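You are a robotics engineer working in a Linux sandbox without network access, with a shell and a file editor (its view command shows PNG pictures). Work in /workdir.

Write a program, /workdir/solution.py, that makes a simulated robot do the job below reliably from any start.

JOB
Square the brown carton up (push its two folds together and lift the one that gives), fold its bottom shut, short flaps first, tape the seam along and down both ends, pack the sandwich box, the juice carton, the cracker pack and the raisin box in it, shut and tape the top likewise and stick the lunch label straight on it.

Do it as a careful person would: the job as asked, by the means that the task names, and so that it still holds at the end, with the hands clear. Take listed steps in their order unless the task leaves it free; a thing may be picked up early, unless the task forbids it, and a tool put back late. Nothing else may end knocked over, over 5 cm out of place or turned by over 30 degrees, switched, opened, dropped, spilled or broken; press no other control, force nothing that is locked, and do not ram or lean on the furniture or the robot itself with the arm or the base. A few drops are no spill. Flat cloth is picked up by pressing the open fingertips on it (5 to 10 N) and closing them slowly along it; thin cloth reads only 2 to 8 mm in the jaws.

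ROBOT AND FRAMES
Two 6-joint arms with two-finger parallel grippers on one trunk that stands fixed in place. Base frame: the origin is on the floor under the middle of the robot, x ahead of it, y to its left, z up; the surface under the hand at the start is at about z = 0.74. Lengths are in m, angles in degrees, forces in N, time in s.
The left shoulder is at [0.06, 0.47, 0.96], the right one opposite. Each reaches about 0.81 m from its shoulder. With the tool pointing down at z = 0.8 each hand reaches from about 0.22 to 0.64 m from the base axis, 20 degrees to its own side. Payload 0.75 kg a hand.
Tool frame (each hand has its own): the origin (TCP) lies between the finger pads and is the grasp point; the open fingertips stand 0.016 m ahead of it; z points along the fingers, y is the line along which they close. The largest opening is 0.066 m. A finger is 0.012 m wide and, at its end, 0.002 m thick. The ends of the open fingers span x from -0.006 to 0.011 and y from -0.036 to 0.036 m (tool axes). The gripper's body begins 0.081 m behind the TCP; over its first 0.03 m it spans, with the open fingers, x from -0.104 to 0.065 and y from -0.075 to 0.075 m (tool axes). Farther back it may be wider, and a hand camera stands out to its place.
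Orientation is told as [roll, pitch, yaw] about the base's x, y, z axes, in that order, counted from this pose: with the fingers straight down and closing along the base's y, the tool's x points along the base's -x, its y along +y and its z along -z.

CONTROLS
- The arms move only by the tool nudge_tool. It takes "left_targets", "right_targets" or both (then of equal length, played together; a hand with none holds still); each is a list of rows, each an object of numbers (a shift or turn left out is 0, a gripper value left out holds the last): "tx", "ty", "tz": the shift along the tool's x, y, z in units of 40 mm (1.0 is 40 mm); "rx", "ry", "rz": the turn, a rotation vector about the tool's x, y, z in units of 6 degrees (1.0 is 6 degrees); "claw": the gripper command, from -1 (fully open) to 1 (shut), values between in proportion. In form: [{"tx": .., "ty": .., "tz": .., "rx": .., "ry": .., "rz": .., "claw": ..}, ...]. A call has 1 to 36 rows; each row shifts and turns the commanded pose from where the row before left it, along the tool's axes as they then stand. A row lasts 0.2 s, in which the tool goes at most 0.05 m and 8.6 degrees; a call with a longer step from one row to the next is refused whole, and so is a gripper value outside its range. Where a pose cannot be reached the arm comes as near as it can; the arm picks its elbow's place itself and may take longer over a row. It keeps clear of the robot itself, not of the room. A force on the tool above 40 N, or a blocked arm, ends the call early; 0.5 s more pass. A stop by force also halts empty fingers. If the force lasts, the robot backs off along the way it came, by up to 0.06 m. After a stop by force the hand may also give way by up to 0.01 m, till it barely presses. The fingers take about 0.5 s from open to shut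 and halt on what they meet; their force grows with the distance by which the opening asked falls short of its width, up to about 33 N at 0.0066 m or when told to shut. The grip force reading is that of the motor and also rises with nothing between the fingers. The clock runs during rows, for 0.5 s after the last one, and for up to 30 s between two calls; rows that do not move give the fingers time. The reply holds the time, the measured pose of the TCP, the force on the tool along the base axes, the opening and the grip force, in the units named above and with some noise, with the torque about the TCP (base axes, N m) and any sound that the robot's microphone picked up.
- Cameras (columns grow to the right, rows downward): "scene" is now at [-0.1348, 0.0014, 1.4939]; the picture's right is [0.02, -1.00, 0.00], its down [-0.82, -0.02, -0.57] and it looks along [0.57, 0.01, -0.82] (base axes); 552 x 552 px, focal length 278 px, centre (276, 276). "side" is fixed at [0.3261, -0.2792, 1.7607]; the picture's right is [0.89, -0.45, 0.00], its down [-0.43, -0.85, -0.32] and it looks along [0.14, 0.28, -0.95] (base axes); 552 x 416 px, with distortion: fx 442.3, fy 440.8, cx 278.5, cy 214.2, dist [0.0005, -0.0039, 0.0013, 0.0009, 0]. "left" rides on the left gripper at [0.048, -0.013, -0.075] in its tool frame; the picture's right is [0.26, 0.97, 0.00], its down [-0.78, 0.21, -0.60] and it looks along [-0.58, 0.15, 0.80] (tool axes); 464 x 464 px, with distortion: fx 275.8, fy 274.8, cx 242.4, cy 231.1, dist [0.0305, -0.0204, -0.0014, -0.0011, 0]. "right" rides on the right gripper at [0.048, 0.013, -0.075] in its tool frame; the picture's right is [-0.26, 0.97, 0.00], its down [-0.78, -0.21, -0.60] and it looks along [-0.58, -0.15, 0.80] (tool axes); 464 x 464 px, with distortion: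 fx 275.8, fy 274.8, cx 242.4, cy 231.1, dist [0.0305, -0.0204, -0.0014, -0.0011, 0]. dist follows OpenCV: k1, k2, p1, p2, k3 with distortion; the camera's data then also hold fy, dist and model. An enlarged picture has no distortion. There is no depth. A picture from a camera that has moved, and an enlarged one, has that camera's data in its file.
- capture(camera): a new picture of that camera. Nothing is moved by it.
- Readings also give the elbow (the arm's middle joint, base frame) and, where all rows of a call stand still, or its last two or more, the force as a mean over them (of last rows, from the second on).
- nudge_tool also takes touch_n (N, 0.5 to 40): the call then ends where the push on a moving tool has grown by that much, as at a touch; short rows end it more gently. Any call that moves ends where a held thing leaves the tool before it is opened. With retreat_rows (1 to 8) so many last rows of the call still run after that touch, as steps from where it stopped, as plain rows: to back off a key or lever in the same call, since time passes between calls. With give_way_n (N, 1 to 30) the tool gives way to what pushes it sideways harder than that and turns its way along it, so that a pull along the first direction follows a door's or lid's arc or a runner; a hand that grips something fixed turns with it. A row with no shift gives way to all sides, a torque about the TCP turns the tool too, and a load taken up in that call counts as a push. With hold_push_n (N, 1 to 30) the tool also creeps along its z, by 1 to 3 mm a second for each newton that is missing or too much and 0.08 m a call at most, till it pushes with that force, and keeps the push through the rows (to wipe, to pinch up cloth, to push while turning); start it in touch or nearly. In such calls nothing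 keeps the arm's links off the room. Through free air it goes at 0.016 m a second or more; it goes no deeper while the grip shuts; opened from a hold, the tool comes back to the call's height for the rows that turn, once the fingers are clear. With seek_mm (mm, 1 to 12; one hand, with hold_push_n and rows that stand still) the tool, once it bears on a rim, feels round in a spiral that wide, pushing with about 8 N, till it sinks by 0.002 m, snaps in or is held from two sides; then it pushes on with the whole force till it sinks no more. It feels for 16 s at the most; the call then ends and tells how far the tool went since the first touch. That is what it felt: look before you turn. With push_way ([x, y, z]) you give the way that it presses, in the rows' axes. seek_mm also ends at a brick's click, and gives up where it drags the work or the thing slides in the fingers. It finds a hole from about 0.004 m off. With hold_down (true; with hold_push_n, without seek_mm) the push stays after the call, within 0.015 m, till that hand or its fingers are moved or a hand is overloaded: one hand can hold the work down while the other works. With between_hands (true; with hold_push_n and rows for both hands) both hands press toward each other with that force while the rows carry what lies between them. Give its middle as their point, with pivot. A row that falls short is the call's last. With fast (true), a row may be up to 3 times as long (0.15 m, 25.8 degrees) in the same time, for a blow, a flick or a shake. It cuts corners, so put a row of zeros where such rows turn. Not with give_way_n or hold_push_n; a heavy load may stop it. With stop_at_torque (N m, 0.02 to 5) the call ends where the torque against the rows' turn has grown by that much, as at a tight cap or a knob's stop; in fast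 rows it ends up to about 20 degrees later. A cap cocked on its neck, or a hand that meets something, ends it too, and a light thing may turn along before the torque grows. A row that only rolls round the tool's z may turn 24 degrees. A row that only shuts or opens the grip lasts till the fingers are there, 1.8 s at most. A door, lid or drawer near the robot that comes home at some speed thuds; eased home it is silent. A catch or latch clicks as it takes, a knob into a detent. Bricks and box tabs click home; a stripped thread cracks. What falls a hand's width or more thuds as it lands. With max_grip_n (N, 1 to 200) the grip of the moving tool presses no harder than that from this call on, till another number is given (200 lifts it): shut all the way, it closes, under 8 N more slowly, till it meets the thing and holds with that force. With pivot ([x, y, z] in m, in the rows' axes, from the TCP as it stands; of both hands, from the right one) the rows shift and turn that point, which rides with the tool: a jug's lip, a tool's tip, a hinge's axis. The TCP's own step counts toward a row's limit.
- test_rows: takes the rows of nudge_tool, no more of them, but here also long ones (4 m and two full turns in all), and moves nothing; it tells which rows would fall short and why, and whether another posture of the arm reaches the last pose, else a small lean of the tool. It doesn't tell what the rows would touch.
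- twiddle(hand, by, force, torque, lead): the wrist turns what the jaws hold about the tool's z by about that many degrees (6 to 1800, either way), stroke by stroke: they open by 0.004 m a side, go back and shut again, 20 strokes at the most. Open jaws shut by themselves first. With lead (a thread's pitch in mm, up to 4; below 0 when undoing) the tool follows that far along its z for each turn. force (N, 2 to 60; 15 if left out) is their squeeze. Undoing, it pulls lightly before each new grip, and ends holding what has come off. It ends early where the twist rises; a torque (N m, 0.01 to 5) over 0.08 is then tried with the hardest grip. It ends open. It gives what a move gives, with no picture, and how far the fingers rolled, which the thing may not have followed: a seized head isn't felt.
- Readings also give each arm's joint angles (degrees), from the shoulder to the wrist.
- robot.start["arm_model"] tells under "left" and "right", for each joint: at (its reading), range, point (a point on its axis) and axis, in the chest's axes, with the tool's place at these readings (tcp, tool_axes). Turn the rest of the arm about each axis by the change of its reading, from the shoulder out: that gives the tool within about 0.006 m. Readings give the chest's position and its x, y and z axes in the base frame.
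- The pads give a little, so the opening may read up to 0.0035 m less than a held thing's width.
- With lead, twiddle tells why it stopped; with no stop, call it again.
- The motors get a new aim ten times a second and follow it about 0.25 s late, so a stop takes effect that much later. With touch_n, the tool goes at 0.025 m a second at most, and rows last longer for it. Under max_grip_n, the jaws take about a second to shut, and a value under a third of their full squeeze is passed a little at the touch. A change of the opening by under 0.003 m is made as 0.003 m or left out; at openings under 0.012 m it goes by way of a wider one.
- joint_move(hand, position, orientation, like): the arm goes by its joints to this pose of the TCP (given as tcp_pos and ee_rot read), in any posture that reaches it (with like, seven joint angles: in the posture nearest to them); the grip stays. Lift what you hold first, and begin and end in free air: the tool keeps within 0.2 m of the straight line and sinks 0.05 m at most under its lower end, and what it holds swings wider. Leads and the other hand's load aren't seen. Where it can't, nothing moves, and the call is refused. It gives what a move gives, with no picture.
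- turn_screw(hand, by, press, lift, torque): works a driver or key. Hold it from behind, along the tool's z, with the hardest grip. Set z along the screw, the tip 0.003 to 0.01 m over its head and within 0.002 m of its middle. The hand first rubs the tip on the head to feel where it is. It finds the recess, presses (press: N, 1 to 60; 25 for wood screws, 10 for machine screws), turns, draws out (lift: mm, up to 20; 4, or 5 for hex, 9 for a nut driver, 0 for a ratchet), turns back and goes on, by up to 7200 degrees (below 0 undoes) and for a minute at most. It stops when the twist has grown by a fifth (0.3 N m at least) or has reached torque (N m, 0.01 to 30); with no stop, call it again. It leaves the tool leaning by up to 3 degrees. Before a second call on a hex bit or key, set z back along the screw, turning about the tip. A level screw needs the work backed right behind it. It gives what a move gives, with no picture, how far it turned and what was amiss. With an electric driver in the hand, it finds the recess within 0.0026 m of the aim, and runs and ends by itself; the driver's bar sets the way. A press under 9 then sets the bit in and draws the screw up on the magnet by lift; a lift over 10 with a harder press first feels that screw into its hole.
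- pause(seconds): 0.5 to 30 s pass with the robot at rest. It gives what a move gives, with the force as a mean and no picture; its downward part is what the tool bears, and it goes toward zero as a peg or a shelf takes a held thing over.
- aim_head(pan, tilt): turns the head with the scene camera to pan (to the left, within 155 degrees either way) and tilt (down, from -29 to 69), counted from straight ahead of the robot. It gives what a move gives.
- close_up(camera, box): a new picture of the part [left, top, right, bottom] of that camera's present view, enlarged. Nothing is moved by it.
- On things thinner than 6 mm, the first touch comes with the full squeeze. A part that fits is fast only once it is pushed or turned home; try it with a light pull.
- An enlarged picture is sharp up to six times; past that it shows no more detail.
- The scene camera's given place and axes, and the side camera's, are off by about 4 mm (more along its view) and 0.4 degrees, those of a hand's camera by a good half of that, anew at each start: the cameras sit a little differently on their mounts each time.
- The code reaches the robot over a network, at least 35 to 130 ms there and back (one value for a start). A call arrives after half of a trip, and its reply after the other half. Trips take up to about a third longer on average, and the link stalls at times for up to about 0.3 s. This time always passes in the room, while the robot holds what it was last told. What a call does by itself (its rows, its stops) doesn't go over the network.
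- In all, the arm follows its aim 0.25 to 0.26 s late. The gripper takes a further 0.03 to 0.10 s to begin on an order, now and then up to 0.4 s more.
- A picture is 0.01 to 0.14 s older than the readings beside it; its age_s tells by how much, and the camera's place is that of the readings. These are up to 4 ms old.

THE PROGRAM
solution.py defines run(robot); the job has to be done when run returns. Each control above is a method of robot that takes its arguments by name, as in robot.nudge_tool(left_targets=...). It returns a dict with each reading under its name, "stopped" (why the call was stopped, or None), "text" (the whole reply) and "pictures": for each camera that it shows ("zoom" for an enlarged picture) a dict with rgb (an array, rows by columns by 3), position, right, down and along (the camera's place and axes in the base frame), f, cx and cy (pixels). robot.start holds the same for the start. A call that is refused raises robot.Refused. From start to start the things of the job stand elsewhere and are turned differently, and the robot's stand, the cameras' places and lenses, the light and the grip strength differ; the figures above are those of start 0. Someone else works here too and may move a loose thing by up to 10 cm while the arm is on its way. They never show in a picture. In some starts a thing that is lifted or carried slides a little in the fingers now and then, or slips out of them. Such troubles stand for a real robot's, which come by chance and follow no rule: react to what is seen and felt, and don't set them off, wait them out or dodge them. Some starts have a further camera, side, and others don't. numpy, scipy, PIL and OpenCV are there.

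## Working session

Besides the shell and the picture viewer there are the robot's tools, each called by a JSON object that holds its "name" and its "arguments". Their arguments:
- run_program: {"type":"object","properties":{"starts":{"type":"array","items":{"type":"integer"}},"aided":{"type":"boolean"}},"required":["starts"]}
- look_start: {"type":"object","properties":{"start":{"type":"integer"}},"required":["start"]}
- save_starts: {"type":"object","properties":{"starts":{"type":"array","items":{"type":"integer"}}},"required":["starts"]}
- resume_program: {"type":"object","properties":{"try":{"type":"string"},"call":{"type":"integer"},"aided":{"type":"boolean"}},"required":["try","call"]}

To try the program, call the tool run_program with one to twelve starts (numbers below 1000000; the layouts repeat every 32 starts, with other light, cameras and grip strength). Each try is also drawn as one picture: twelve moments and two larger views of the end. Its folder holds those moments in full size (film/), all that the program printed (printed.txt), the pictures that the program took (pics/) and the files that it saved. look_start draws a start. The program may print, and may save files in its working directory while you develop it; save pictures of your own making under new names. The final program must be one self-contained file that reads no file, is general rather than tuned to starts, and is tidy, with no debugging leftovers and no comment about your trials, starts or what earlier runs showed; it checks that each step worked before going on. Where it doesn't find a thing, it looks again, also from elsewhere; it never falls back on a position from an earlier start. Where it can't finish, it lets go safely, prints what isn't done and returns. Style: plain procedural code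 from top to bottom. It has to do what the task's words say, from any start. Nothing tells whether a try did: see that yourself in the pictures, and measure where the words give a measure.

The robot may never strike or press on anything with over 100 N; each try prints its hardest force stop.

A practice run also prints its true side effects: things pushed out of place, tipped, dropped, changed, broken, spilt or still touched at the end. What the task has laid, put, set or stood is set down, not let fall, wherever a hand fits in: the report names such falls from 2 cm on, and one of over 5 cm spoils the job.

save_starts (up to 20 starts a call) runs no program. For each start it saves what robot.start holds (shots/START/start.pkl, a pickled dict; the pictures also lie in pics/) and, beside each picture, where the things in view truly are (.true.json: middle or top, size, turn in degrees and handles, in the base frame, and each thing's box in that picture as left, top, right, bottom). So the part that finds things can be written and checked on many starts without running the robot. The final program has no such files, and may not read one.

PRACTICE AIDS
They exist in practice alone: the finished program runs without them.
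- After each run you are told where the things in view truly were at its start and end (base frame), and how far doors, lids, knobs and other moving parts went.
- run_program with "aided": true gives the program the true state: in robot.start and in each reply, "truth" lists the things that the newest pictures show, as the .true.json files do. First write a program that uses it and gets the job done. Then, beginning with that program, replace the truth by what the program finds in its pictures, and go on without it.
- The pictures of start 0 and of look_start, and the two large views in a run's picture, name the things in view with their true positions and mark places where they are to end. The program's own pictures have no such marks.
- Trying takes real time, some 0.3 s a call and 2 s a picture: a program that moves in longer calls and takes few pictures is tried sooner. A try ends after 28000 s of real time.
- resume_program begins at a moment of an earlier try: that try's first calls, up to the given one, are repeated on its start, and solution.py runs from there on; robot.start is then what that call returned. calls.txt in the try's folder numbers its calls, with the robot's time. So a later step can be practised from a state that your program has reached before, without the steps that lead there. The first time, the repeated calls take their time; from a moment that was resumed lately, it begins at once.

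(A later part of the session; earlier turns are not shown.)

```bash
cd /workdir && cat src/40_carton.py src/45_square.py src/50_shut.py
```

```text
# -------------------------------------------------------- seeing the carton
# Its axes: the origin in the middle of the walls, x along the seam, z toward the end that is being worked on.

ON_FLAPS, ON_BOTTOM, ON_SIDE, ON_END = TABLE + vec(0.126, 0.052, 0.079, 0.109)  # heights of the origin
END, FLANK, LID, TIP = 0.109, 0.079, 0.053, 0.1275  # from the origin to a short wall, a long wall, shut flaps, open flaps
OPEN, CREASED, ROOF, SHUT = (0, 0, 0), (75, 0, 0), (75, 52, 52), (90, 90, 90)  # short flaps, right long flap, left long flap
TOWARD_ROBOT = (np.zeros(3), ry(-90))


def carton_solids(up, down):
    solids = []
    for s in (-1, 1):
        solids.append(slab(vec(-END, 0.075 * s, -0.0505), 2 * END * X, CARD * s * Y, 0.101 * Z))
        solids.append(slab(vec(0.105 * s, -FLANK, -0.0465), CARD * s * X, 2 * FLANK * Y, 0.093 * Z))
        for n, angles in ((1, up), (-1, down)):
            a, b = angles[0], angles[1 if s < 0 else 2]
            solids.append(slab(vec(0.105 * s, -0.072, 0.0465 * n), FLAP * vec(-s * sind(a), 0, n * cosd(a)), 0.144 * Y, CARD * vec(s * cosd(a), 0, n * sind(a))))
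            solids.append(slab(vec(-0.102, 0.075 * s, 0.0505 * n), 0.204 * X, FLAP * vec(0, -s * sind(b), n * cosd(b)), CARD * vec(0, s * cosd(b), n * sind(b))))
    return np.array(solids)


def standing(level, up):
    """The shape of the standing carton, for numbers that give its place, its yaw and perhaps its upper flaps' angles."""
    return lambda x: placed(lying(x, level), carton_solids(x[3:] if len(x) == 6 else up, OPEN if level == ON_FLAPS else SHUT))


def on_end(x):
    return placed(compose(lying(x, ON_END), TOWARD_ROBOT), carton_solids(OPEN, SHUT))


def as_tube(x):
    return flat_solids(*x[:3], np.clip(x[3], 2, 135))


def carton_picture():
    park(*HANDS)
    return head_picture(vec(*S["carton"][:2], TABLE + 0.08), 0.29)


def fit_carton(cam, shape, start):
    """The numbers for which this shape best covers the card in the picture, and the share of it that does not match."""
    card = colour(cam, "card")
    weights = card - (1 - card) * (hsv(cam)[2] > 0.3)
    steps = vec(0.012, 0.012, 6, 16, 16, 16)[:len(start)]

    def score(x):
        return under(cam, weights, shape(x))[0]

    def judged(x):
        x = climb(score, climb(score, x, steps, 3)[0], steps / 3, 4)[0]
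        body = cover(cam, shape(x))
        return x, ((weights[body] < 0).sum() + (weights[grown(body, 12) & ~body] > 0).sum()) / max((weights[body] != 0).sum(), 1)

    best = judged(np.array(start, float))
    if best[1] > 0.06:
        others = [np.r_[start[:3] + vec(a, b, yaw), start[3:]] for a in (-0.07, 0, 0.07) for b in (-0.07, 0, 0.07) for yaw in (-60, -30, 0, 30, 60, 90)]
        best = min(best, judged(best_of(score, others, steps, 2)[0]), key=lambda found: found[1])
    return best


def mark_carton(level, top):
    mark("carton", lying(S["carton"], level), (-END, -FLANK, TABLE - level), (END, FLANK, top))


def see_carton(level, up, facing, flaps=False):
    """The pose of the standing carton, its x about the given way; with `flaps`, also the angles of the upper flaps."""
    for _ in range(2):
        x, miss = fit_carton(carton_picture(), standing(level, up), np.r_[S["carton"][:2], facing + wrap(S["carton"][2] - facing, 180), up if flaps else []])
        seen("standing", x, miss, level)
        if miss < MATCH:
            S["carton"] = vec(x[0], x[1], facing + wrap(x[2] - facing, 180))
            mark_carton(level, TIP if up != SHUT else LID)
            return (lying(S["carton"], level), x[3:]) if flaps else lying(S["carton"], level)
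    raise Trouble("the carton does not stand as it should")


MATCH = 0.14


# ------------------------------------------------- choosing where to work

def best_place(cost, wish, steps):
    """The numbers near those wished for at which the cost is least."""
    def score(x):
        return -cost(x) - 0.02 * np.sum(((x - wish) / np.maximum(steps, 1e-9)) ** 2)

    x, value = climb(score, wish, steps, 3)
    note("place", x, round(cost(x), 2))
    return x


def cramped(x):
    """A penalty for a standing carton that is near other things or over the table's edge."""
    pose = lying(x, TABLE)
    sides = placed(pose, np.array([END * X, -END * X, FLANK * Y, -FLANK * Y]))
    return 4 * crowding(placed(pose, lattice((-END, -FLANK, 0), (END, FLANK, 0.07)))) + 10 * lack(sides[:, 0].min() - S["edge"], -0.005)


def strains(ways):
    return sum(strain(hand, way) for hand, way in ways.items())


# ---------------------------------------------- squaring up and turning over

OUTER_TIP = vec(0.002, -0.033, 0.016)


def on_flat(hand, flat, height=0.008):
    """The open fingertips pressed on the flat carton."""
    point = placed(lying(flat, TABLE), vec(-0.13 if hand == "left" else 0.09, -0.03, height))
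    return tip_at(point, axes(heading(bearing(hand, point), 12), y=-heading(flat[2])))


def drag_way(flat, goal, bulge):
    return [flat + (goal - flat) * t + np.r_[bulge, 0] * sind(180 * t) for t in np.linspace(0, 1, 7)]


def drag_flat(flat, goal):
    outline_points = lattice((-0.18, -TIP, 0.005), (0.18, TIP, 0.006))

    def cost(bulge):
        return sum(crowding(placed(lying(x, TABLE), outline_points), 0.015) for x in drag_way(flat, goal, bulge)[1:-1])

    way = drag_way(flat, goal, best_place(cost, vec(0, 0), (0.015, 0.015)))
    for h in HANDS:
        approach(h, [on_flat(h, flat, 0.07)] + [on_flat(h, x) for x in way], grip=0.066)
    move(*[on_flat(h, flat, 0.03) for h in HANDS])
    move(*[on_flat(h, flat) for h in HANDS], speed=0.04)
    move(*[[on_flat(h, x) for x in way] for h in HANDS], speed=0.05)
    move(*[on_flat(h, goal, 0.08) for h in HANDS])


def leaning(lean):
    return axes(vec(sind(lean), 0.15, -cosd(lean)), x=-Y)


def slid(angle, slide):
    """How far the bottom wall has been pushed to the right when the short walls are at this angle."""
    return np.interp(angle, slide[1:], (0, slide[0]))


def at_left_fold(flat, slide, angle, gap=0.0):
    point = vec(-0.18 + slid(angle, slide) - gap, 0, np.interp(angle, (14, 32, 60), (0.002, 0.007, 0.012)))
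    return compose(lying(flat, TABLE), tip_at(point, leaning(np.interp(angle, (15, 50, 88), (20, 22, 43)))))


def at_right_fold(flat, slide, angle, gap=0.0, lean=-24):
    point = vec(0.03 + slid(angle, slide) + SHORT * cosd(angle) + gap, 0, CARD + SHORT * sind(angle))
    return compose(lying(flat, TABLE), (point - leaning(lean) @ OUTER_TIP, leaning(lean)))


def squaring_ways(flat, slide, first=2):
    angles = np.linspace(first, 88, 4)
    return {"left": [at_left_fold(flat, slide, first, 0.015)] + [at_left_fold(flat, slide, a) for a in angles],
            "right": [at_right_fold(flat, slide, first, 0.015)] + [at_right_fold(flat, slide, a) for a in angles]
            + [at_right_fold(flat, slide, a, lean=-18) for a in (110, 134)]}


def middle_of_tube(x, slide=0.0):
    return compose(lying(x, ON_SIDE), ((slide - 0.075) * X, np.eye(3)))


def squaring_cost(x):
    flat, slide = x[:3], (x[3], 32, 80)
    room = 4 * crowding(placed(lying(flat, TABLE), lattice((-0.18, -TIP, 0.005), (0.18, TIP, 0.034))), 0.015)
    support = 10 * lack(placed(lying(flat, TABLE), np.array([(-0.18, -0.05, 0), (0.18, -0.05, 0)]))[:, 0].min() - S["edge"], 0.005)
    tube = middle_of_tube(flat, x[3])
    clamps = {h: [compose(tube, clamping(h, FIRST_ROLL, gap)) for gap in (0, 0.02)] for h in HANDS}
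    return room + support + strains(squaring_ways(flat, slide)) + strains(clamps) + 10 * lack(0.14 - x[3], 0)


def push_folds(flat, first, distance):
    """Push the folds together till the right one rises, lift it, and bend the walls on till they stay square."""
    slide, u = (distance, max(first, 32), max(first + 10, 80)), heading(flat[2])
    S["point"]["right"] = OUTER_TIP
    for h, way in squaring_ways(flat, slide, first).items():
        approach(h, [shifted(way[0], 0.08 * Z)] + way, grip=0 if h == "left" else 0.066)
    move(at_left_fold(flat, slide, first, 0.015), at_right_fold(flat, slide, first, 0.015), speed=0.08)
    move(at_left_fold(flat, slide, first), at_right_fold(flat, slide, first), speed=0.03)
    for angles, squeeze, press, options in (((2,), 22, 0, dict(least=8, rest=3)), ((6, 14), 22, 0, dict(speed=0.03, rest=2)),
                                            ((20, 26, 32), 6, 3, dict(speed=0.06)), ((42, 52, 62, 72, 80, 88), 2, 4, dict(speed=0.06))):
        angles = [a for a in angles if a >= first]
        if angles:
            move([at_left_fold(flat, slide, a) for a in angles], [at_right_fold(flat, slide, a) for a in angles],
                 push={"left": squeeze * u, "right": -squeeze * u - press * Z}, **options)
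            watch(angles[-1])
    go("right", at_right_fold(flat, slide, 88, lean=-18), push=-1.5 * u - 9 * Z, least=3)
    go("left", shifted(at_left_fold(flat, slide, 88, 0.02), 0.01 * Z), push=0 * Z)
    step("left", 0.15 * Z - 0.05 * u)
    S["carton"] = np.r_[flat + np.r_[distance * u[:2], 0], 90]
    mark("carton", lying(S["carton"], TABLE), (-0.18, -TIP, 0), (0.03, TIP, 0.158))
    park("left")
    arc = [at_right_fold(flat, slide, a, lean=-18) for a in np.linspace(88, 134, 7)]
    go("right", arc[1:], push=-u - 5 * Z, speed=0.07)
    call("pause", seconds=20)
    watch("over")
    go("right", arc[-2::-1], push=-4 * Z, speed=0.07)
    step("right", 0.02 * Z, push=0 * Z)
    S["point"]["right"] = 0.016 * Z
    step("right", 0.06 * Z + 0.08 * u)


def see_tube(cam):
    x, miss = min((fit_carton(cam, as_tube, np.r_[S["carton"][:3], angle]) for angle in (5, 85)), key=lambda found: found[1])
    seen("tube", x, miss)
    return x, miss


def square_up():
    x, miss = see_tube(carton_picture())
    if miss > MATCH:
        raise Trouble("the carton does not lie as it should")
    S["carton"] = x = np.r_[find_flat_carton()[0], 2] if x[3] < 7 else x
    mark("carton", lying(x, TABLE), (-0.18, -TIP, 0), (0.03 + SHORT * max(cosd(x[3]), 0), TIP, 0.008 + SHORT * sind(x[3])))
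    if abs(x[3] - 90) < 7:
        return True
    if x[3] > 2:
        slide = best_place(lambda s: strains(squaring_ways(x[:3], (s[0], x[3], x[3] + 10), min(x[3], 75))), vec(0), (0.02,))[0]
        return push_folds(x[:3], min(x[3], 75), np.clip(slide, 0, 0.13))
    here = np.r_[x[:3], best_place(lambda s: squaring_cost(np.r_[x[:3], s]), vec(0.12), (0.02,))]
    there = best_place(squaring_cost, vec(max(0.39, S["edge"] + 0.08), 0.02, -90, 0.12), (0.02, 0.02, 6, 0.02))
    apart = norm((here - there)[:3] * (1, 1, 0.003))
    if apart > 0.06 or (apart > 0.012 and squaring_cost(here) > squaring_cost(there) + 1):
        drag_flat(x[:3], there[:3])
        S["carton"] = np.r_[there[:3], 2]
    else:
        push_folds(x[:3], 2, here[3])


# half the distance between the clamped walls, the place held on them, the height of the origin while it rolls
FIRST_ROLL, SECOND_ROLL = (END, vec(0, -0.012, 0.038), TABLE + 0.165), (FLANK, vec(0, -0.03, 0), TABLE + 0.183)


def clamping(hand, roll, gap=0.0):
    """The open fingertips on a wall, in axes whose x runs from the left hand to the right one."""
    s, up = -SIDE[hand], rx(45) @ Z
    return tip_at(roll[1] - s * (roll[0] + gap) * X, axes(s * cosd(9) * X - sind(9) * up, x=-up))


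def roll_ways(start, end, roll):
    """The hands' ways as they lift the carton between them, turn its near side up and set it down."""
    frames = [start]
    for t in np.linspace(0, 1, 7):
        p, R = blend(start, end, t)
        frames.append((vec(p[0], p[1], roll[2]), R @ rx(-90 * t)))
    frames.append((end[0] - 0.004 * Z, end[1] @ rx(-90)))
    return {h: [compose(start, clamping(h, roll, 0.015))] + [compose(f, clamping(h, roll)) for f in frames]
            + [compose(frames[-1], clamping(h, roll, 0.02))] for h in HANDS}


def roll_over(start, end, roll):
    ways, a, b = roll_ways(start, end, roll), start[1][:, 0], end[1][:, 0]
    for h in HANDS:
        approach(h, [shifted(ways[h][0], 0.1 * Z + 0.01 * SIDE[h] * a)] + ways[h], grip=0.066)
    move(*[way[0] for way in ways.values()])
    move(*[way[1] for way in ways.values()], speed=0.04)
    move(*[way[1] for way in ways.values()], push={"left": 10 * a, "right": -10 * a}, least=3)
    watch("clamped")
    move(*[way[2:-2] for way in ways.values()], speed=0.08, push={"left": 10 * b, "right": -10 * b})
    watch("rolled")
    move(*[way[-2] for way in ways.values()], speed=0.05)
    watch("down")
    move(*[way[-1] for way in ways.values()], push={h: 0 * Z for h in HANDS}, speed=0.06)
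    move(*[shifted(ways[h][-1], 0.13 * Z + 0.02 * SIDE[h] * b) for h in HANDS])


def stand_bottom_up():
    cam = carton_picture()
    x, miss = see_tube(cam)
    other, other_miss = fit_carton(cam, standing(ON_FLAPS, OPEN), S["carton"][:3])
    seen("on flaps", other, other_miss, ON_FLAPS)
    if other_miss < min(miss, MATCH):
        S["carton"] = other
        return True
    if miss > MATCH or abs(x[3] - 90) > 12:
        raise Trouble("the carton does not lie as it should")
    start = middle_of_tube(x, (0.075 + FIRST_ROLL[1][2]) * cosd(x[3]))

    def cost(x):
        carton = lying(x, ON_FLAPS)
        return cramped(x) + strains(roll_ways(start, carton, FIRST_ROLL)) + strains(creasing_ways(carton, 140)) + strain("right", [compose(carton, NEAR_FLAP)])

    goal = best_place(cost, vec(max(0.365, S["edge"] + 0.085), -0.01, -90), (0.02, 0.02, 6))
    roll_over(start, lying(goal, ON_FLAPS), FIRST_ROLL)
    S["carton"] = np.r_[goal, 90]
    mark_carton(ON_FLAPS, TIP)


LEFT_FLAP = tip_at(vec(0, 0.077, 0.0925), axes(-cosd(30) * Z - sind(30) * X, x=-X))
NEAR_FLAP = tip_at(vec(0, -0.077, 0.096), axes(-Z - 0.2 * X, x=X))


def righting_way(x, goal):
    """The left hand's way as it takes the carton by a long flap from lying on its end to standing upright."""
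    corners, way = slab(vec(-END, -FLANK, -LID), 2 * END * X, 2 * FLANK * Y, (LID + TIP) * Z), []
    for t in np.linspace(0, 1, 9):
        p, R = blend(compose(lying(x, ON_END), TOWARD_ROBOT), lying(goal + (0, 0, 180), ON_BOTTOM), t)
        way.append(compose((vec(p[0], p[1], TABLE - (corners @ R[2]).min() + 0.012 * abs(sind(180 * t)) ** 0.5), R), LEFT_FLAP))
    return [compose(way[0], (-0.06 * Z, np.eye(3)))] + way


def packing_place():
    return vec(max(0.36, S["edge"] + 0.085), 0, -105)


def lay_on_end():
    cam = carton_picture()
    x, miss = fit_carton(cam, standing(ON_FLAPS, SHUT), S["carton"])
    other, other_miss = fit_carton(cam, on_end, S["carton"])
    seen("taped", x, miss, ON_FLAPS)
    seen("on end", other, other_miss, ON_END)
    if other_miss < min(miss, MATCH):
        S["carton"] = other
        return True
    if miss > MATCH:
        raise Trouble("the carton does not stand as it should")
    start = lying((x[0], x[1], wrap(x[2] + 20, 180) - 110), ON_FLAPS)

    def cost(x):
        ways = roll_ways(start, lying(x - (0, 0, 90), ON_END), SECOND_ROLL)
        return cramped(x - (0.03, 0, 0)) + strains(ways) + strain("left", righting_way(x, packing_place())[:5])

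    goal = best_place(cost, vec(max(0.425, S["edge"] + 0.11), 0, -10), (0.02, 0.02, 6))
    roll_over(start, lying(goal - (0, 0, 90), ON_END), SECOND_ROLL)
    S["carton"] = goal
    mark("carton", lying(goal, ON_END), (-TIP, -FLANK, -END), (LID, FLANK, END))


def stand_upright():
    cam = carton_picture()
    x, miss = fit_carton(cam, on_end, S["carton"])
    other, other_miss = fit_carton(cam, standing(ON_BOTTOM, OPEN), S["carton"])
    seen("on end", x, miss, ON_END)
    seen("upright", other, other_miss, ON_BOTTOM)
    if other_miss < min(miss, MATCH):
        S["carton"] = other
        return True
    if miss > MATCH:
        raise Trouble("the carton does not lie as it should")
    mark("carton", lying(x, ON_END), (-TIP, -FLANK, -END), (LID, FLANK, END))

    def cost(goal):
        carton = lying(goal, ON_BOTTOM)
        packing = sum(strain("left", stowing_way(lying(goal + (0, 0, 180), ON_BOTTOM), name)[::2]) for name in PACKS)
        return cramped(goal) + strain("left", righting_way(x, goal)) + packing + strains(creasing_ways(carton, 130)) + strain("right", [compose(carton, NEAR_FLAP)])

    goal = best_place(cost, packing_place(), (0.02, 0.02, 6))
    way = righting_way(x, goal)
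    approach("left", way, grip=0.05)
    go("left", way[1], speed=0.07)
    pinch_flap("left")
    go("left", way[2:], speed=0.08, spin=25)
    watch("righted")
    S["carton"] = goal
    mark_carton(ON_BOTTOM, TIP)
    jaws("left", 0.03)
    step("left", 0.07 * Z)


def pinch_flap(hand):
    width = jaws(hand, 0, 4)
    note("flap", width)


# ------------------------------------------------------------------ folding

SHORT_RIM, LONG_RIM = 0.048, 0.051  # the flaps' hinges above the carton's origin


def on_short_flap(carton, hand, angle, gap=0.0055):
    """The shut fingertips on the outside of this hand's short flap, folded so far."""
    s, lean = -SIDE[hand], np.interp(angle, (0, 90, 145), (35, 27, 18))
    point = vec(-0.105 * s, 0.006, SHORT_RIM) + ry(s * angle) @ vec(-gap * s, 0, 0.06)
    return compose(carton, tip_at(point, axes(vec(s * sind(lean), 0.08, -cosd(lean)), x=-Y)))


def creasing_ways(carton, most):
    return {h: [on_short_flap(carton, h, 0, 0.035)] + [on_short_flap(carton, h, a) for a in np.linspace(0, most, 5)] for h in HANDS}


def fold_short_flaps(level):
    carton, angles = see_carton(level, (40, 0, 0), -90, flaps=True)
    if angles[0] > 45:
        return True
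    most = 140 if level == ON_FLAPS else 130
    for h, way in creasing_ways(carton, most).items():
        approach(h, way, grip=0)
    move(*[[on_short_flap(carton, h, a) for a in range(0, most + 1, 10)] for h in HANDS], speed=0.07)
    call("pause", seconds=13)
    watch("creasing")
    move(*[[on_short_flap(carton, h, a, 0.012) for a in range(most - 10, 40, -15)] for h in HANDS], speed=0.08)
    move(*[shifted(aim_of(h), 0.05 * Z + 0.03 * SIDE[h] * carton[1][:, 0]) for h in HANDS])


def on_long_flap(carton, hand, angle):
    """The side of the shut fingers on the edge of this hand's long flap, folded so far."""
    s, lean = -SIDE[hand], np.interp(angle, (30, 70, 88), (91, 76, 66))
    R = axes(vec(0, -s * sind(lean), -cosd(lean)), x=s * Z)
    edge = vec(-0.02 * s, 0.075 * s, LONG_RIM) + rx(s * angle) @ vec(0, 0.004 * s, 0.076)
    return compose(carton, (edge - R @ vec(-0.0096 * s, 0, 0.002), R))


def on_both_short_flaps(carton, height):
    return compose(carton, tip_at(vec(0, -0.015, LONG_RIM + height), axes(0.36 * Y - Z, x=Y - 0.17 * X)))


def across_seam(carton, along, across, height=0.0):
    """The left hand's shut fingers lying on the long flaps."""
    R = axes(vec(0, -sind(71), -cosd(71)), x=Z)
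    return compose(carton, (vec(along, across, LONG_RIM + 0.003 + height) - R @ vec(-0.006, 0, 0.016), R))


def taping_cost(x, level):
    """How hard it is to fold the long flaps, to tape them and to do the next step with the carton here."""
    carton, held = lying(x, level), hanging(44, 0, 0)
    cost = cramped(x) + strains({h: [on_long_flap(carton, h, a) for a in (0, 45, 88)] for h in HANDS})
    cost += strain("right", [compose(carton, NEAR_FLAP)]) + strain("right", [on_both_short_flaps(carton, z) for z in (0.1, 0)])
    cost += strain("left", [across_seam(carton, 0, -0.04, 0.06), across_seam(carton, 0, -0.032), across_seam(carton, 0.02, 0.045)])
    way = taping_way(carton, held)
    gun = np.vstack([placed(compose(pose, held), GUN_POINTS) for pose in way])
    cost += strain("right", way) + lack(gap_to(gun, BODY + [box for name, box in S["things"].items() if name[:3] not in ("car", "gun")]), 0.02)
    if level == ON_BOTTOM:
        return cost + strain("right", labelling_way(carton)[::3])
    return cost + strains({h: [compose(lying(x - (0, 0, 90), level), clamping(h, SECOND_ROLL, 0.015))] for h in HANDS})


def turn_for_taping(level):
    carton = see_carton(level, CREASED, -60)
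    goal = best_place(lambda x: taping_cost(x, level), vec(max(0.355, S["edge"] + 0.09), -0.05, -28), (0.02, 0.02, 6))
    if norm((S["carton"] - goal) * (1, 1, 0.0025)) < 0.02:
        return True
    way = [compose(blend(carton, lying(goal, level), t), NEAR_FLAP) for t in np.linspace(0, 1, 9)]
    approach("right", [shifted(way[0], 0.07 * Z)] + way, grip=0.04)
    go("right", way[0], speed=0.07)
    pinch_flap("right")
    go("right", way, spin=25)
    S["carton"] = goal
    mark_carton(level, TIP)
    jaws("right", 0.03)
    step("right", 0.06 * Z)


def fold_long_flaps(level):
    carton, angles = see_carton(level, (75, 25, 25), -30, flaps=True)
    if min(angles[1:]) > 36:
        return True
    w = carton[1][:, 1]
    left, right = ([on_long_flap(carton, h, a) for a in range(0, 89, 8)] for h in HANDS)
    approach("left", [shifted(left[0], 0.03 * Z + 0.03 * w)] + left, grip=0)
    approach("right", [on_both_short_flaps(carton, z) for z in (0.1, 0)], grip=0.066)
    go("right", on_both_short_flaps(carton, 0.03))
    go("right", on_both_short_flaps(carton, -0.016), speed=0.04)
    go("left", shifted(left[0], 0.008 * Z), speed=0.06)
    go("left", left[:2], speed=0.04, push=-6 * Z - 1.5 * w)
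    go("left", left[2:7], speed=0.05, push=-8 * Z)
    watch("48")
    go("right", [shifted(on_both_short_flaps(carton, z), -out * w) for z, out in ((0.04, 0.015), (0.11, 0.04))])
    go("left", left[7:], speed=0.04)
    approach("right", [shifted(right[0], 0.03 * Z - 0.03 * w)] + right, grip=0)
    go("right", shifted(right[0], 0.008 * Z), speed=0.06)
    go("right", right[:2], speed=0.04, push=-6 * Z + 1.5 * w)
    go("right", right[2:6], speed=0.05, push=-8 * Z)
    watch("40")
    go("left", [on_long_flap(carton, "left", a) for a in (75, 60, 45)], speed=0.05, push=0 * Z)
    step("left", 0.04 * Z + 0.03 * w)
    go("right", right[6:], speed=0.04)
    call("pause", seconds=6)
    go("right", [on_long_flap(carton, "right", a) for a in (75, 60, 45)], speed=0.05, push=0 * Z)
    step("right", 0.04 * Z - 0.05 * w)
```

```bash
cd /workdir && cat src/55_tape.py src/60_pack.py src/80_run.py
```

```text
# ------------------------------------------------------------------- taping

GUN_POINTS = np.vstack([HANDLE[0], ROLL[0, ::3], ROLL[0, 1::3], drum(*ROLLER[:2], 0.014, -0.029, 0.029)[0, ::3]])
NOSE_DOWN = np.column_stack([-Z, X, -Y])


def hanging(droop_angle, across, lift):
    """The gun in the tool's axes, as it hangs from the fingers."""
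    R = np.column_stack([vec(cosd(droop_angle), 0, sind(droop_angle)), -Y, vec(sind(droop_angle), 0, -cosd(droop_angle))])
    return vec(0, 0, 0.006) + R @ vec(0.053, 0.018 + across, 0.021 + lift), R


def gun_arc(gun):
    """The hand's way from the gun lying flat to the gun hanging free, its nose staying on the table at first."""
    grasps = [compose(gun, (vec(-0.053, -0.017, -0.005 + 0.02 * sind(lean)), rx(-lean) @ np.diag([1, -1, -1]))) for lean in (0, 4, 8, 12, 16)]
    grasp, nose = max(grasps, key=lambda pose: min(0.008, gap_to(placed(pose, GRIPPER), BODY))), gun[1][:, 0]
    return [shifted(grasp, 0.22 * sind(a) * Z + 0.2 * (1 - cosd(a)) * nose) for a in range(0, 51, 10)] + [shifted(grasp, 0.24 * Z + 0.06 * nose)]


def take_gun():
    park("right")
    look_for_gun()
    way = gun_arc(S["at"]["gun"])
    approach("right", [shifted(way[0], 0.09 * Z)] + way, grip=0.066)
    go("right", shifted(way[0], 0.045 * Z))
    cam = hand_picture("right")
    gun = settle(cam, gun_parts(cam), S["at"]["gun"], (0.003, 0.003, 0))
    note("gun", (gun[0] - S["at"]["gun"][0]) * 1000, share(cam, colour(cam, "red"), placed(gun, HANDLE)))
    if norm(gun[0] - S["at"]["gun"][0]) > 0.02 or share(cam, colour(cam, "red"), placed(gun, HANDLE)) < 0.6:
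        raise Trouble("the tape gun has been moved")
    note_gun(gun)
    way = gun_arc(gun)
    go("right", shifted(way[0], 0.035 * Z), grip=0.042, least=3)
    go("right", way[0], speed=0.06)
    width = jaws("right", 0, 6, max_grip_n=15)
    note("gun width", width)
    if not 0.015 < width < 0.027:
        raise Trouble("the fingers have missed the tape gun's handle")
    take_up("right", "gun", placed(hanging(44, 0, 0), GUN_POINTS), (0.42, vec(0.06, 0, 0.04)))
    del S["things"]["gun handle"]
    go("right", way[1:], speed=0.07)
    jaws("right", 0, max_grip_n=200)


def gun_in_hand():
    """Hold the gun up before the head to see how it hangs in the fingers."""
    R = rz(-25) @ NOSE_DOWN
    approach("right", [compose((vec(0.2, -0.22, 0.93) - R @ ROLLER, R), inverse(hanging(44, 0, 0)))])
    cam, tool = head_picture(vec(0.2, -0.22, 1), 0.15), pose_of("right")
    strand = drum(*ROLLER[:2], ROLLER_RADIUS, -0.023, 0.025)
    strand[0, 14:22, :2] = 0.06, 0.045
    tape, solids = colour(cam, "tape"), np.concatenate([np.maximum(ROLL, (0.02, -1, -1)), strand])
    x, _ = best_of(lambda x: under(cam, tape - 0.3, placed(compose(tool, hanging(*x)), solids))[0], [vec(a, 0, 0.005) for a in (30, 44, 58)], (3, 0.004, 0.004))
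    note("held", x, share(cam, tape, placed(compose(tool, hanging(*x)), solids)), width_of("right"))
    seen_gun(compose(tool, hanging(*x)))
    if share(cam, tape, placed(compose(tool, hanging(*x)), solids)) < 0.45 or not 28 < x[0] < 62:
        raise Trouble("the tape gun does not hang as it should")
    return hanging(*x)


def lay_gun():
    gun = S["at"]["gun"]
    way = gun_arc(shifted(gun, -0.006 * gun[1][:, 0]))[::-1]
    approach("right", way)
    go("right", way[1:3], speed=0.07)
    S["load"]["right"] = (0.0, np.zeros(3))
    go("right", way[3:], speed=0.07)
    jaws("right", 0.042)
    let_go("right")
    note_gun(gun)
    step("right", 0.1 * Z)


def rolling(carton, held, along, height, lean):
    """The tool pose that has the gun's roller here, its handle leaning so far toward the near end."""
    R = ry(-lean) @ NOSE_DOWN
    return compose(carton, compose((vec(along, 0, LID + height) - R @ ROLLER, R), inverse(held)))


def taping_way(carton, held):
    out, r = END + ROLLER_RADIUS, ROLLER_RADIUS
    return [rolling(carton, held, *at) for at in ((out + 0.02, 0.035, 3), (out + 0.02, -0.043, 0), (0.05, r, 15), (-END, r, 25),
                                                  (-out, r, 55), (-out, -0.043, 63), (-out - 0.07, 0.005, 35))]


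def bear_on(hand, pose, push):
    """Press at this pose and follow till the surface is met; returns how much farther it lies than thought."""
    way, depth = unit(push), 0.0
    for _ in range(2):
        go(hand, shifted(pose, depth * way), push=push, speed=0.03, least=3)
        depth += np.clip((placed(pose_of(hand), S["point"][hand]) - placed(aim_of(hand), S["point"][hand])) @ way, -0.008, 0.008)
        note("bear", round(depth * 1000, 1), force_on(hand))
    go(hand, shifted(pose, depth * way), speed=0.03)
    return depth


def draw_tape(carton, held):
    """Hold the flaps shut with the left hand and roll the tape up the far end, along the seam and down the near end."""
    u, w = carton[1][:, 0], carton[1][:, 1]
    out, r, low = END + ROLLER_RADIUS, ROLLER_RADIUS, -0.043

    def at(along, height, lean):
        return rolling(carton, held, along, height, lean)

    approach("left", [across_seam(carton, 0, -0.04, 0.06), across_seam(carton, 0, -0.032)], grip=0)
    go("left", across_seam(carton, 0, -0.032), speed=0.05, push=-10 * Z)
    go("left", across_seam(carton, 0, -0.032), push=-20 * Z, least=3)
    watch("ruler")
    mark_carton(carton[0][2], LID + 0.03)
    S["point"]["right"] = placed(held, ROLLER)
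    approach("right", taping_way(carton, held))
    go("right", at(out + 0.02, low, 0), speed=0.07)
    go("right", at(out, low, 0), speed=0.03)
    far = out - bear_on("right", at(out, low, 0), -9 * u)
    watch("touch")
    go("right", [at(far, -0.015, 0), at(far, r + 0.006, 0)], speed=0.035)
    go("right", at(END - 0.006, r + 0.003, 6), speed=0.02, push=-6 * Z - u, least=4)
    top = r - bear_on("right", at(END - 0.008, r, 8), -12 * Z)
    go("right", at(0.05, top, 15), speed=0.04)
    watch("top")
    go("left", across_seam(carton, 0, -0.032, 0.006), push=0 * Z, least=2)
    go("left", across_seam(carton, 0.02, 0.045, 0.03))
    go("left", across_seam(carton, 0.02, 0.045), speed=0.05)
    go("left", across_seam(carton, 0.02, 0.045), push=-15 * Z, least=3)
    top -= bear_on("right", at(0.05, top, 15), -12 * Z)
    go("right", [at(0, top, 18), at(-END + 0.004, top, 22)], speed=0.04)
    go("right", at(-END, top, 50), push=-6 * Z)
    watch("edge")
    go("right", at(-out - 0.008, r + 0.003, 58), speed=0.03, push=-2 * Z)
    go("right", at(-out - 0.008, -0.004, 63), speed=0.03, push=0 * Z)
    near = bear_on("right", at(-out, -0.004, 63), 10 * u) - out
    watch("wall")
    go("right", at(near, low, 63), speed=0.03)
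    watch("down")
    go("right", at(-out - 0.01, low + 0.002, 60), speed=0.04, push=0 * Z)
    go("right", [at(-out - 0.07, 0.005, 35), at(-out - 0.07, 0.065, 20)], speed=0.06)
    S["point"]["right"] = 0.016 * Z
    go("left", across_seam(carton, 0.02, 0.045, 0.03), push=0 * Z)
    step("left", 0.05 * Z + 0.05 * w)


def tape_seam(level):
    carton, angles = see_carton(level, (75, 70, 70), -30, flaps=True)
    if min(angles[1:]) > 75:
        tape_pictures(carton)
        return True
    take_gun()
    draw_tape(carton, gun_in_hand())
    lay_gun()


# ------------------------------------------------------------------ packing

# Per pack: its place along and across the carton and the height it rests at; how far from its middle it is held;
# the lean of the fingers on it, and its own tilt lengthwise and sideways as it is set down.
STOWAGE = {"sandwich box": (0.056, -0.002, 0.008, 0.045, 20, 8, 20), "juice carton": (-0.056, -0.003, 0.008, 0.042, 24, 8, -20),
           "cracker pack": (0, -0.008, 0.008, 0.034, 24, 8, 0), "raisin box": (0, -0.03, 0.036, 0.017, 24, 4, 0)}


def pack_grasp(name):
    """The tool in the axes of a pack whose y runs along it."""
    offset, lean = STOWAGE[name][3:5]
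    return tip_at(vec(0, -offset, PACKS[name][1][2] / 2 - 0.014), axes(-cosd(lean) * Z - sind(lean) * Y, x=Y))


def stowing_way(carton, name):
    along, across, rest, _, _, tilt, roll = STOWAGE[name]
    corners, way = (CORNERS - 0.5) * PACKS[name][1][[1, 0, 2]], []
    for out, rolled, height in ((0.5, 0.5, 0.198), (0.5, 0.5, rest + 0.1), (0.9, 1, rest + 0.04), (1, 1, rest + 0.012), (1, 1, rest)):
        R = ry(-roll * rolled) @ rx(-tilt)
        middle = vec(along * out, across, TABLE - ON_BOTTOM + height - (corners @ R[2]).min())
        way.append(compose(carton, compose((middle, R), pack_grasp(name))))
    return way


def grasps_on(name, pose):
    return [compose(compose(pose, (0 * Z, rz(yaw))), pack_grasp(name)) for yaw in (90, -90)]


def take_pack(name):
    sides, last = PACKS[name][1], S["at"][name][0]

    def find(cam):
        return find_pack(cam, name, last, 0.03) or find_pack(cam, name, last, 0.14) or find_pack(cam, name, vec(0.38, 0.2), 0.34)

    pose = seek(name, find, "left", last, 0.2)
    note_pack(name, pose)
    box = S["things"].pop(name)
    options = [(strain("left", [shifted(g, 0.07 * Z), g]) + wrist_turn(g), k) for k, g in enumerate(grasps_on(name, pose))]
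    note("grasps", options)
    S["things"][name], k = box, min(options)[1]
    grasp = grasps_on(name, pose)[k]
    approach("left", [shifted(grasp, 0.07 * Z), grasp], grip=0.066)
    go("left", shifted(grasp, 0.03 * Z), speed=0.07)
    cam = hand_picture("left")
    own, solid = pack_mask(cam, name, pose[0]), block(0 * X, sides)
    near = settle(cam, [(own - 0.3, solid)], pose)
    note("pack", (near[0] - pose[0]) * 1000, numbers_of(near)[2] - numbers_of(pose)[2], share(cam, own, placed(near, solid)))
    if norm(near[0] - pose[0]) > 0.025 or share(cam, own, placed(near, solid)) < 0.55:
        raise Trouble(f"the {name} has been moved")
    grasp = grasps_on(name, near)[k]
    go("left", shifted(grasp, 0.025 * Z), grip=min(sides[1] + 0.022, 0.066), speed=0.05)
    go("left", grasp, speed=0.06)
    width = jaws("left", 0, 4)
    note("width", width)
    if not sides[2] - 0.006 < width < sides[1] + 0.005:
        raise Trouble(f"the fingers have missed the {name}")
    take_up("left", name, placed(inverse(pack_grasp(name)), lattice(-sides[[1, 0, 2]] / 2, sides[[1, 0, 2]] / 2)))
    step("left", 0.03 * Z, speed=0.05)
    step("left", 0.06 * Z)


def wrist_turn(pose):
    """A small penalty for a pose that turns the left hand far from how it goes into the carton."""
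    return norm(rotvec(pose[1].T @ axes(0.4 * X - Z, x=-X))) / 100


def share_inside(cam, carton, name):
    """How much of the pack's colour shows in the open carton, against the size of the pack's top."""
    length, breadth, _ = PACKS[name][1]
    inside = placed(carton, block(-0.01 * Z, (0.2, 0.14, 0.06)))
    return under(cam, colour(cam, PACKS[name][0]), inside)[0] / under(cam, colour(cam, "red"), placed(carton, block(0 * Z, (breadth, length, 0))))[1]


def pack(name):
    carton = see_carton(ON_BOTTOM, OPEN, 75)
    if S["holding"] != name:
        inside = share_inside(head_picture(carton[0], 0.16), carton, name)
        note("inside", name, inside)
        if name not in S["things"] and inside > 0.06:
            return True
        take_pack(name)
    way = stowing_way(carton, name)
    approach("left", way)
    go("left", way[1:3], speed=0.08)
    go("left", way[3:], speed=0.04)
    watch("stowed")
    st("left")
    jaws("left", width_of("left") + 0.01)
    let_go("left")
    go("left", [shifted(way[3], 0.01 * Z), way[2], way[1], shifted(way[1], 0.07 * Z)], speed=0.08)


# ---------------------------------------------------------------- labelling

LABEL_ACROSS = -0.032


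def on_label(along, across, height, pitch):
    return tip_at(vec(along, across, height), axes(cosd(pitch) * X - sind(pitch) * Z, x=Y))


def labelling_way(carton):
    """The label's free end is set down first, and the rest is laid back from there."""
    arc = [(0.057 - 0.102 * cosd(a), 0.102 * sind(a) + 0.009, pitch) for a, pitch in ((35, 34), (25, 36), (15, 38), (7, 40), (0, 42))]
    return [compose(carton, on_label(along, LABEL_ACROSS, LID + height, pitch)) for along, height, pitch in [(-0.021, 0.105, 33), (-0.021, 0.075, 33)] + arc]


def take_label():
    look_for_feeder()
    label = S["at"]["label"]
    a, grasp = label[1][:, 0], compose(label, on_label(-0.046, 0, 0, 33))
    approach("right", [shifted(grasp, 0.05 * Z - 0.03 * a), grasp], grip=0.036)
    go("right", shifted(grasp, 0.02 * Z - 0.03 * a), speed=0.06)
    cam = hand_picture("right")
    near = settle(cam, label_parts(cam), label)
    note("label", (near[0] - label[0]) * 1000, numbers_of(near)[2] - numbers_of(label)[2], share(cam, colour(cam, "green"), placed(near, LABEL_BAND)))
    if norm(near[0] - label[0]) > 0.02 or share(cam, colour(cam, "green"), placed(near, LABEL_BAND)) < 0.3:
        raise Trouble("the label has been moved")
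    grasp = compose((near[0], label[1]), on_label(-0.046, 0, 0, 33))
    go("right", [shifted(grasp, -0.025 * a), grasp], speed=0.04)
    jaws("right", 0, 4)
    take_up("right", "label", lattice((-0.038, -0.06, 0.016), (0.038, 0.06, 0.12)))
    go("right", [shifted(grasp, 0.02 * Z), shifted(grasp, 0.05 * Z - 0.01 * a)], speed=0.03)
    step("right", 0.09 * Z - 0.03 * a, speed=0.05)
    watch("peeled")


def stick_label():
    carton = see_carton(ON_BOTTOM, SHUT, -30)
    u, yaw = carton[1][:, 0], S["carton"][2]
    label = find_label(head_picture(carton[0] + LID * Z, 0.15), carton[0] + LID * Z, 0.12, yaw + np.arange(-30, 31, 15))
    if label is not None:
        note("label at", numbers_of(compose(inverse(carton), label)))
        return True
    if S["holding"] != "label":
        take_label()
    way = labelling_way(carton)
    approach("right", way)
    go("right", way[1], speed=0.04)
    go("right", way[2:], speed=0.03)
    watch("laid")
    hold = [across_seam(carton, 0.015, LABEL_ACROSS - 0.015, height) for height in (0.05, 0.003)]
    approach("left", hold, grip=0)
    go("left", hold[1], speed=0.05)
    go("left", hold[1], push=-10 * Z, least=3)
    jaws("right", 0.012)
    let_go("right")
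    step("right", -0.03 * u, speed=0.03)
    step("right", 0.05 * Z - 0.03 * u)
    watch("let go")
    go("left", hold[0], push=0 * Z)
    park("left")
    rub_label(carton)


def rub_label(carton):
    """Smooth the label down with the open fingertips, from its middle to either end."""
    for opening in (0.052, 0.018):
        for end in (-0.052, 0.052):
            way = [compose(carton, tip_at(vec(along, LABEL_ACROSS, LID + height), axes(sind(28) * X - cosd(28) * Z, x=-X)))
                   for along, height in ((0, 0.03), (0, 0.003), (end, 0.003), (end, 0.03))]
            approach("right", way, grip=opening)
            go("right", way[1], speed=0.05)
            go("right", way[1], push=-8 * Z, least=2)
            go("right", way[2], speed=0.04)
            go("right", way[3], push=0 * Z)


# ------------------------------------------------------------------ the job

def withdraw():
    """After a mishap: free both hands, raise them, and put the tape gun back."""
    if S["holding"] not in (None, "label"):
        hand = next(iter(S["held"]))
        if width_of(hand) < 0.008:
            let_go(hand)
    for hand in HANDS:
        S["point"][hand] = 0.016 * Z
        try:
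            wake(hand)
            if hand not in S["held"]:
                jaws(hand, min(width_of(hand) + 0.015, 0.066), max_grip_n=200)
            step(hand, 0.05 * Z - 0.02 * aim_of(hand)[1][:, 2], push=0 * Z, speed=0.06)
        except (Trouble, S["robot"].Refused):
            take_stock(hand)
    if S["holding"] == "gun":
        lay_gun()
    park(*HANDS)


def see_to(step_of_job, *arguments):
    """Repeat a step till it is seen to be done; each round looks first and acts only if it has to."""
    why = "it does not come out right"
    for _ in range(6):
        try:
            if step_of_job(*arguments):
                return
        except (Trouble, S["robot"].Refused) as trouble:
            why = trouble
            note("TROUBLE", trouble)
            try:
                withdraw()
            except (Trouble, S["robot"].Refused):
                for hand in HANDS:
                    take_stock(hand)
    raise Trouble(why)


def get_ready():
    if "carton" not in S:
        calibrate()
    survey()
    return True


JOB = [("find the things", get_ready),
       ("square the carton up", square_up),
       ("stand it bottom up", stand_bottom_up),
       ("fold the short bottom flaps", fold_short_flaps, ON_FLAPS),
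       ("turn it for taping", turn_for_taping, ON_FLAPS),
       ("fold the long bottom flaps", fold_long_flaps, ON_FLAPS),
       ("tape the bottom", tape_seam, ON_FLAPS),
       ("lay it on its end", lay_on_end),
       ("stand it upright", stand_upright),
       *[("pack the " + name, pack, name) for name in PACKS],
       ("fold the short top flaps", fold_short_flaps, ON_BOTTOM),
       ("turn it for taping", turn_for_taping, ON_BOTTOM),
       ("fold the long top flaps", fold_long_flaps, ON_BOTTOM),
       ("tape the top", tape_seam, ON_BOTTOM),
       ("stick the label on", stick_label)]


def run(robot):
    begin(robot)
    for k, (_, *step_of_job) in enumerate(JOB):
        try:
            see_to(*step_of_job)
        except Trouble as trouble:
            print(f"Stopped, since {trouble}. Not done:", "; ".join(name for name, *_ in JOB[k:]))
            return
    print("The carton is packed, taped and labelled.")
```

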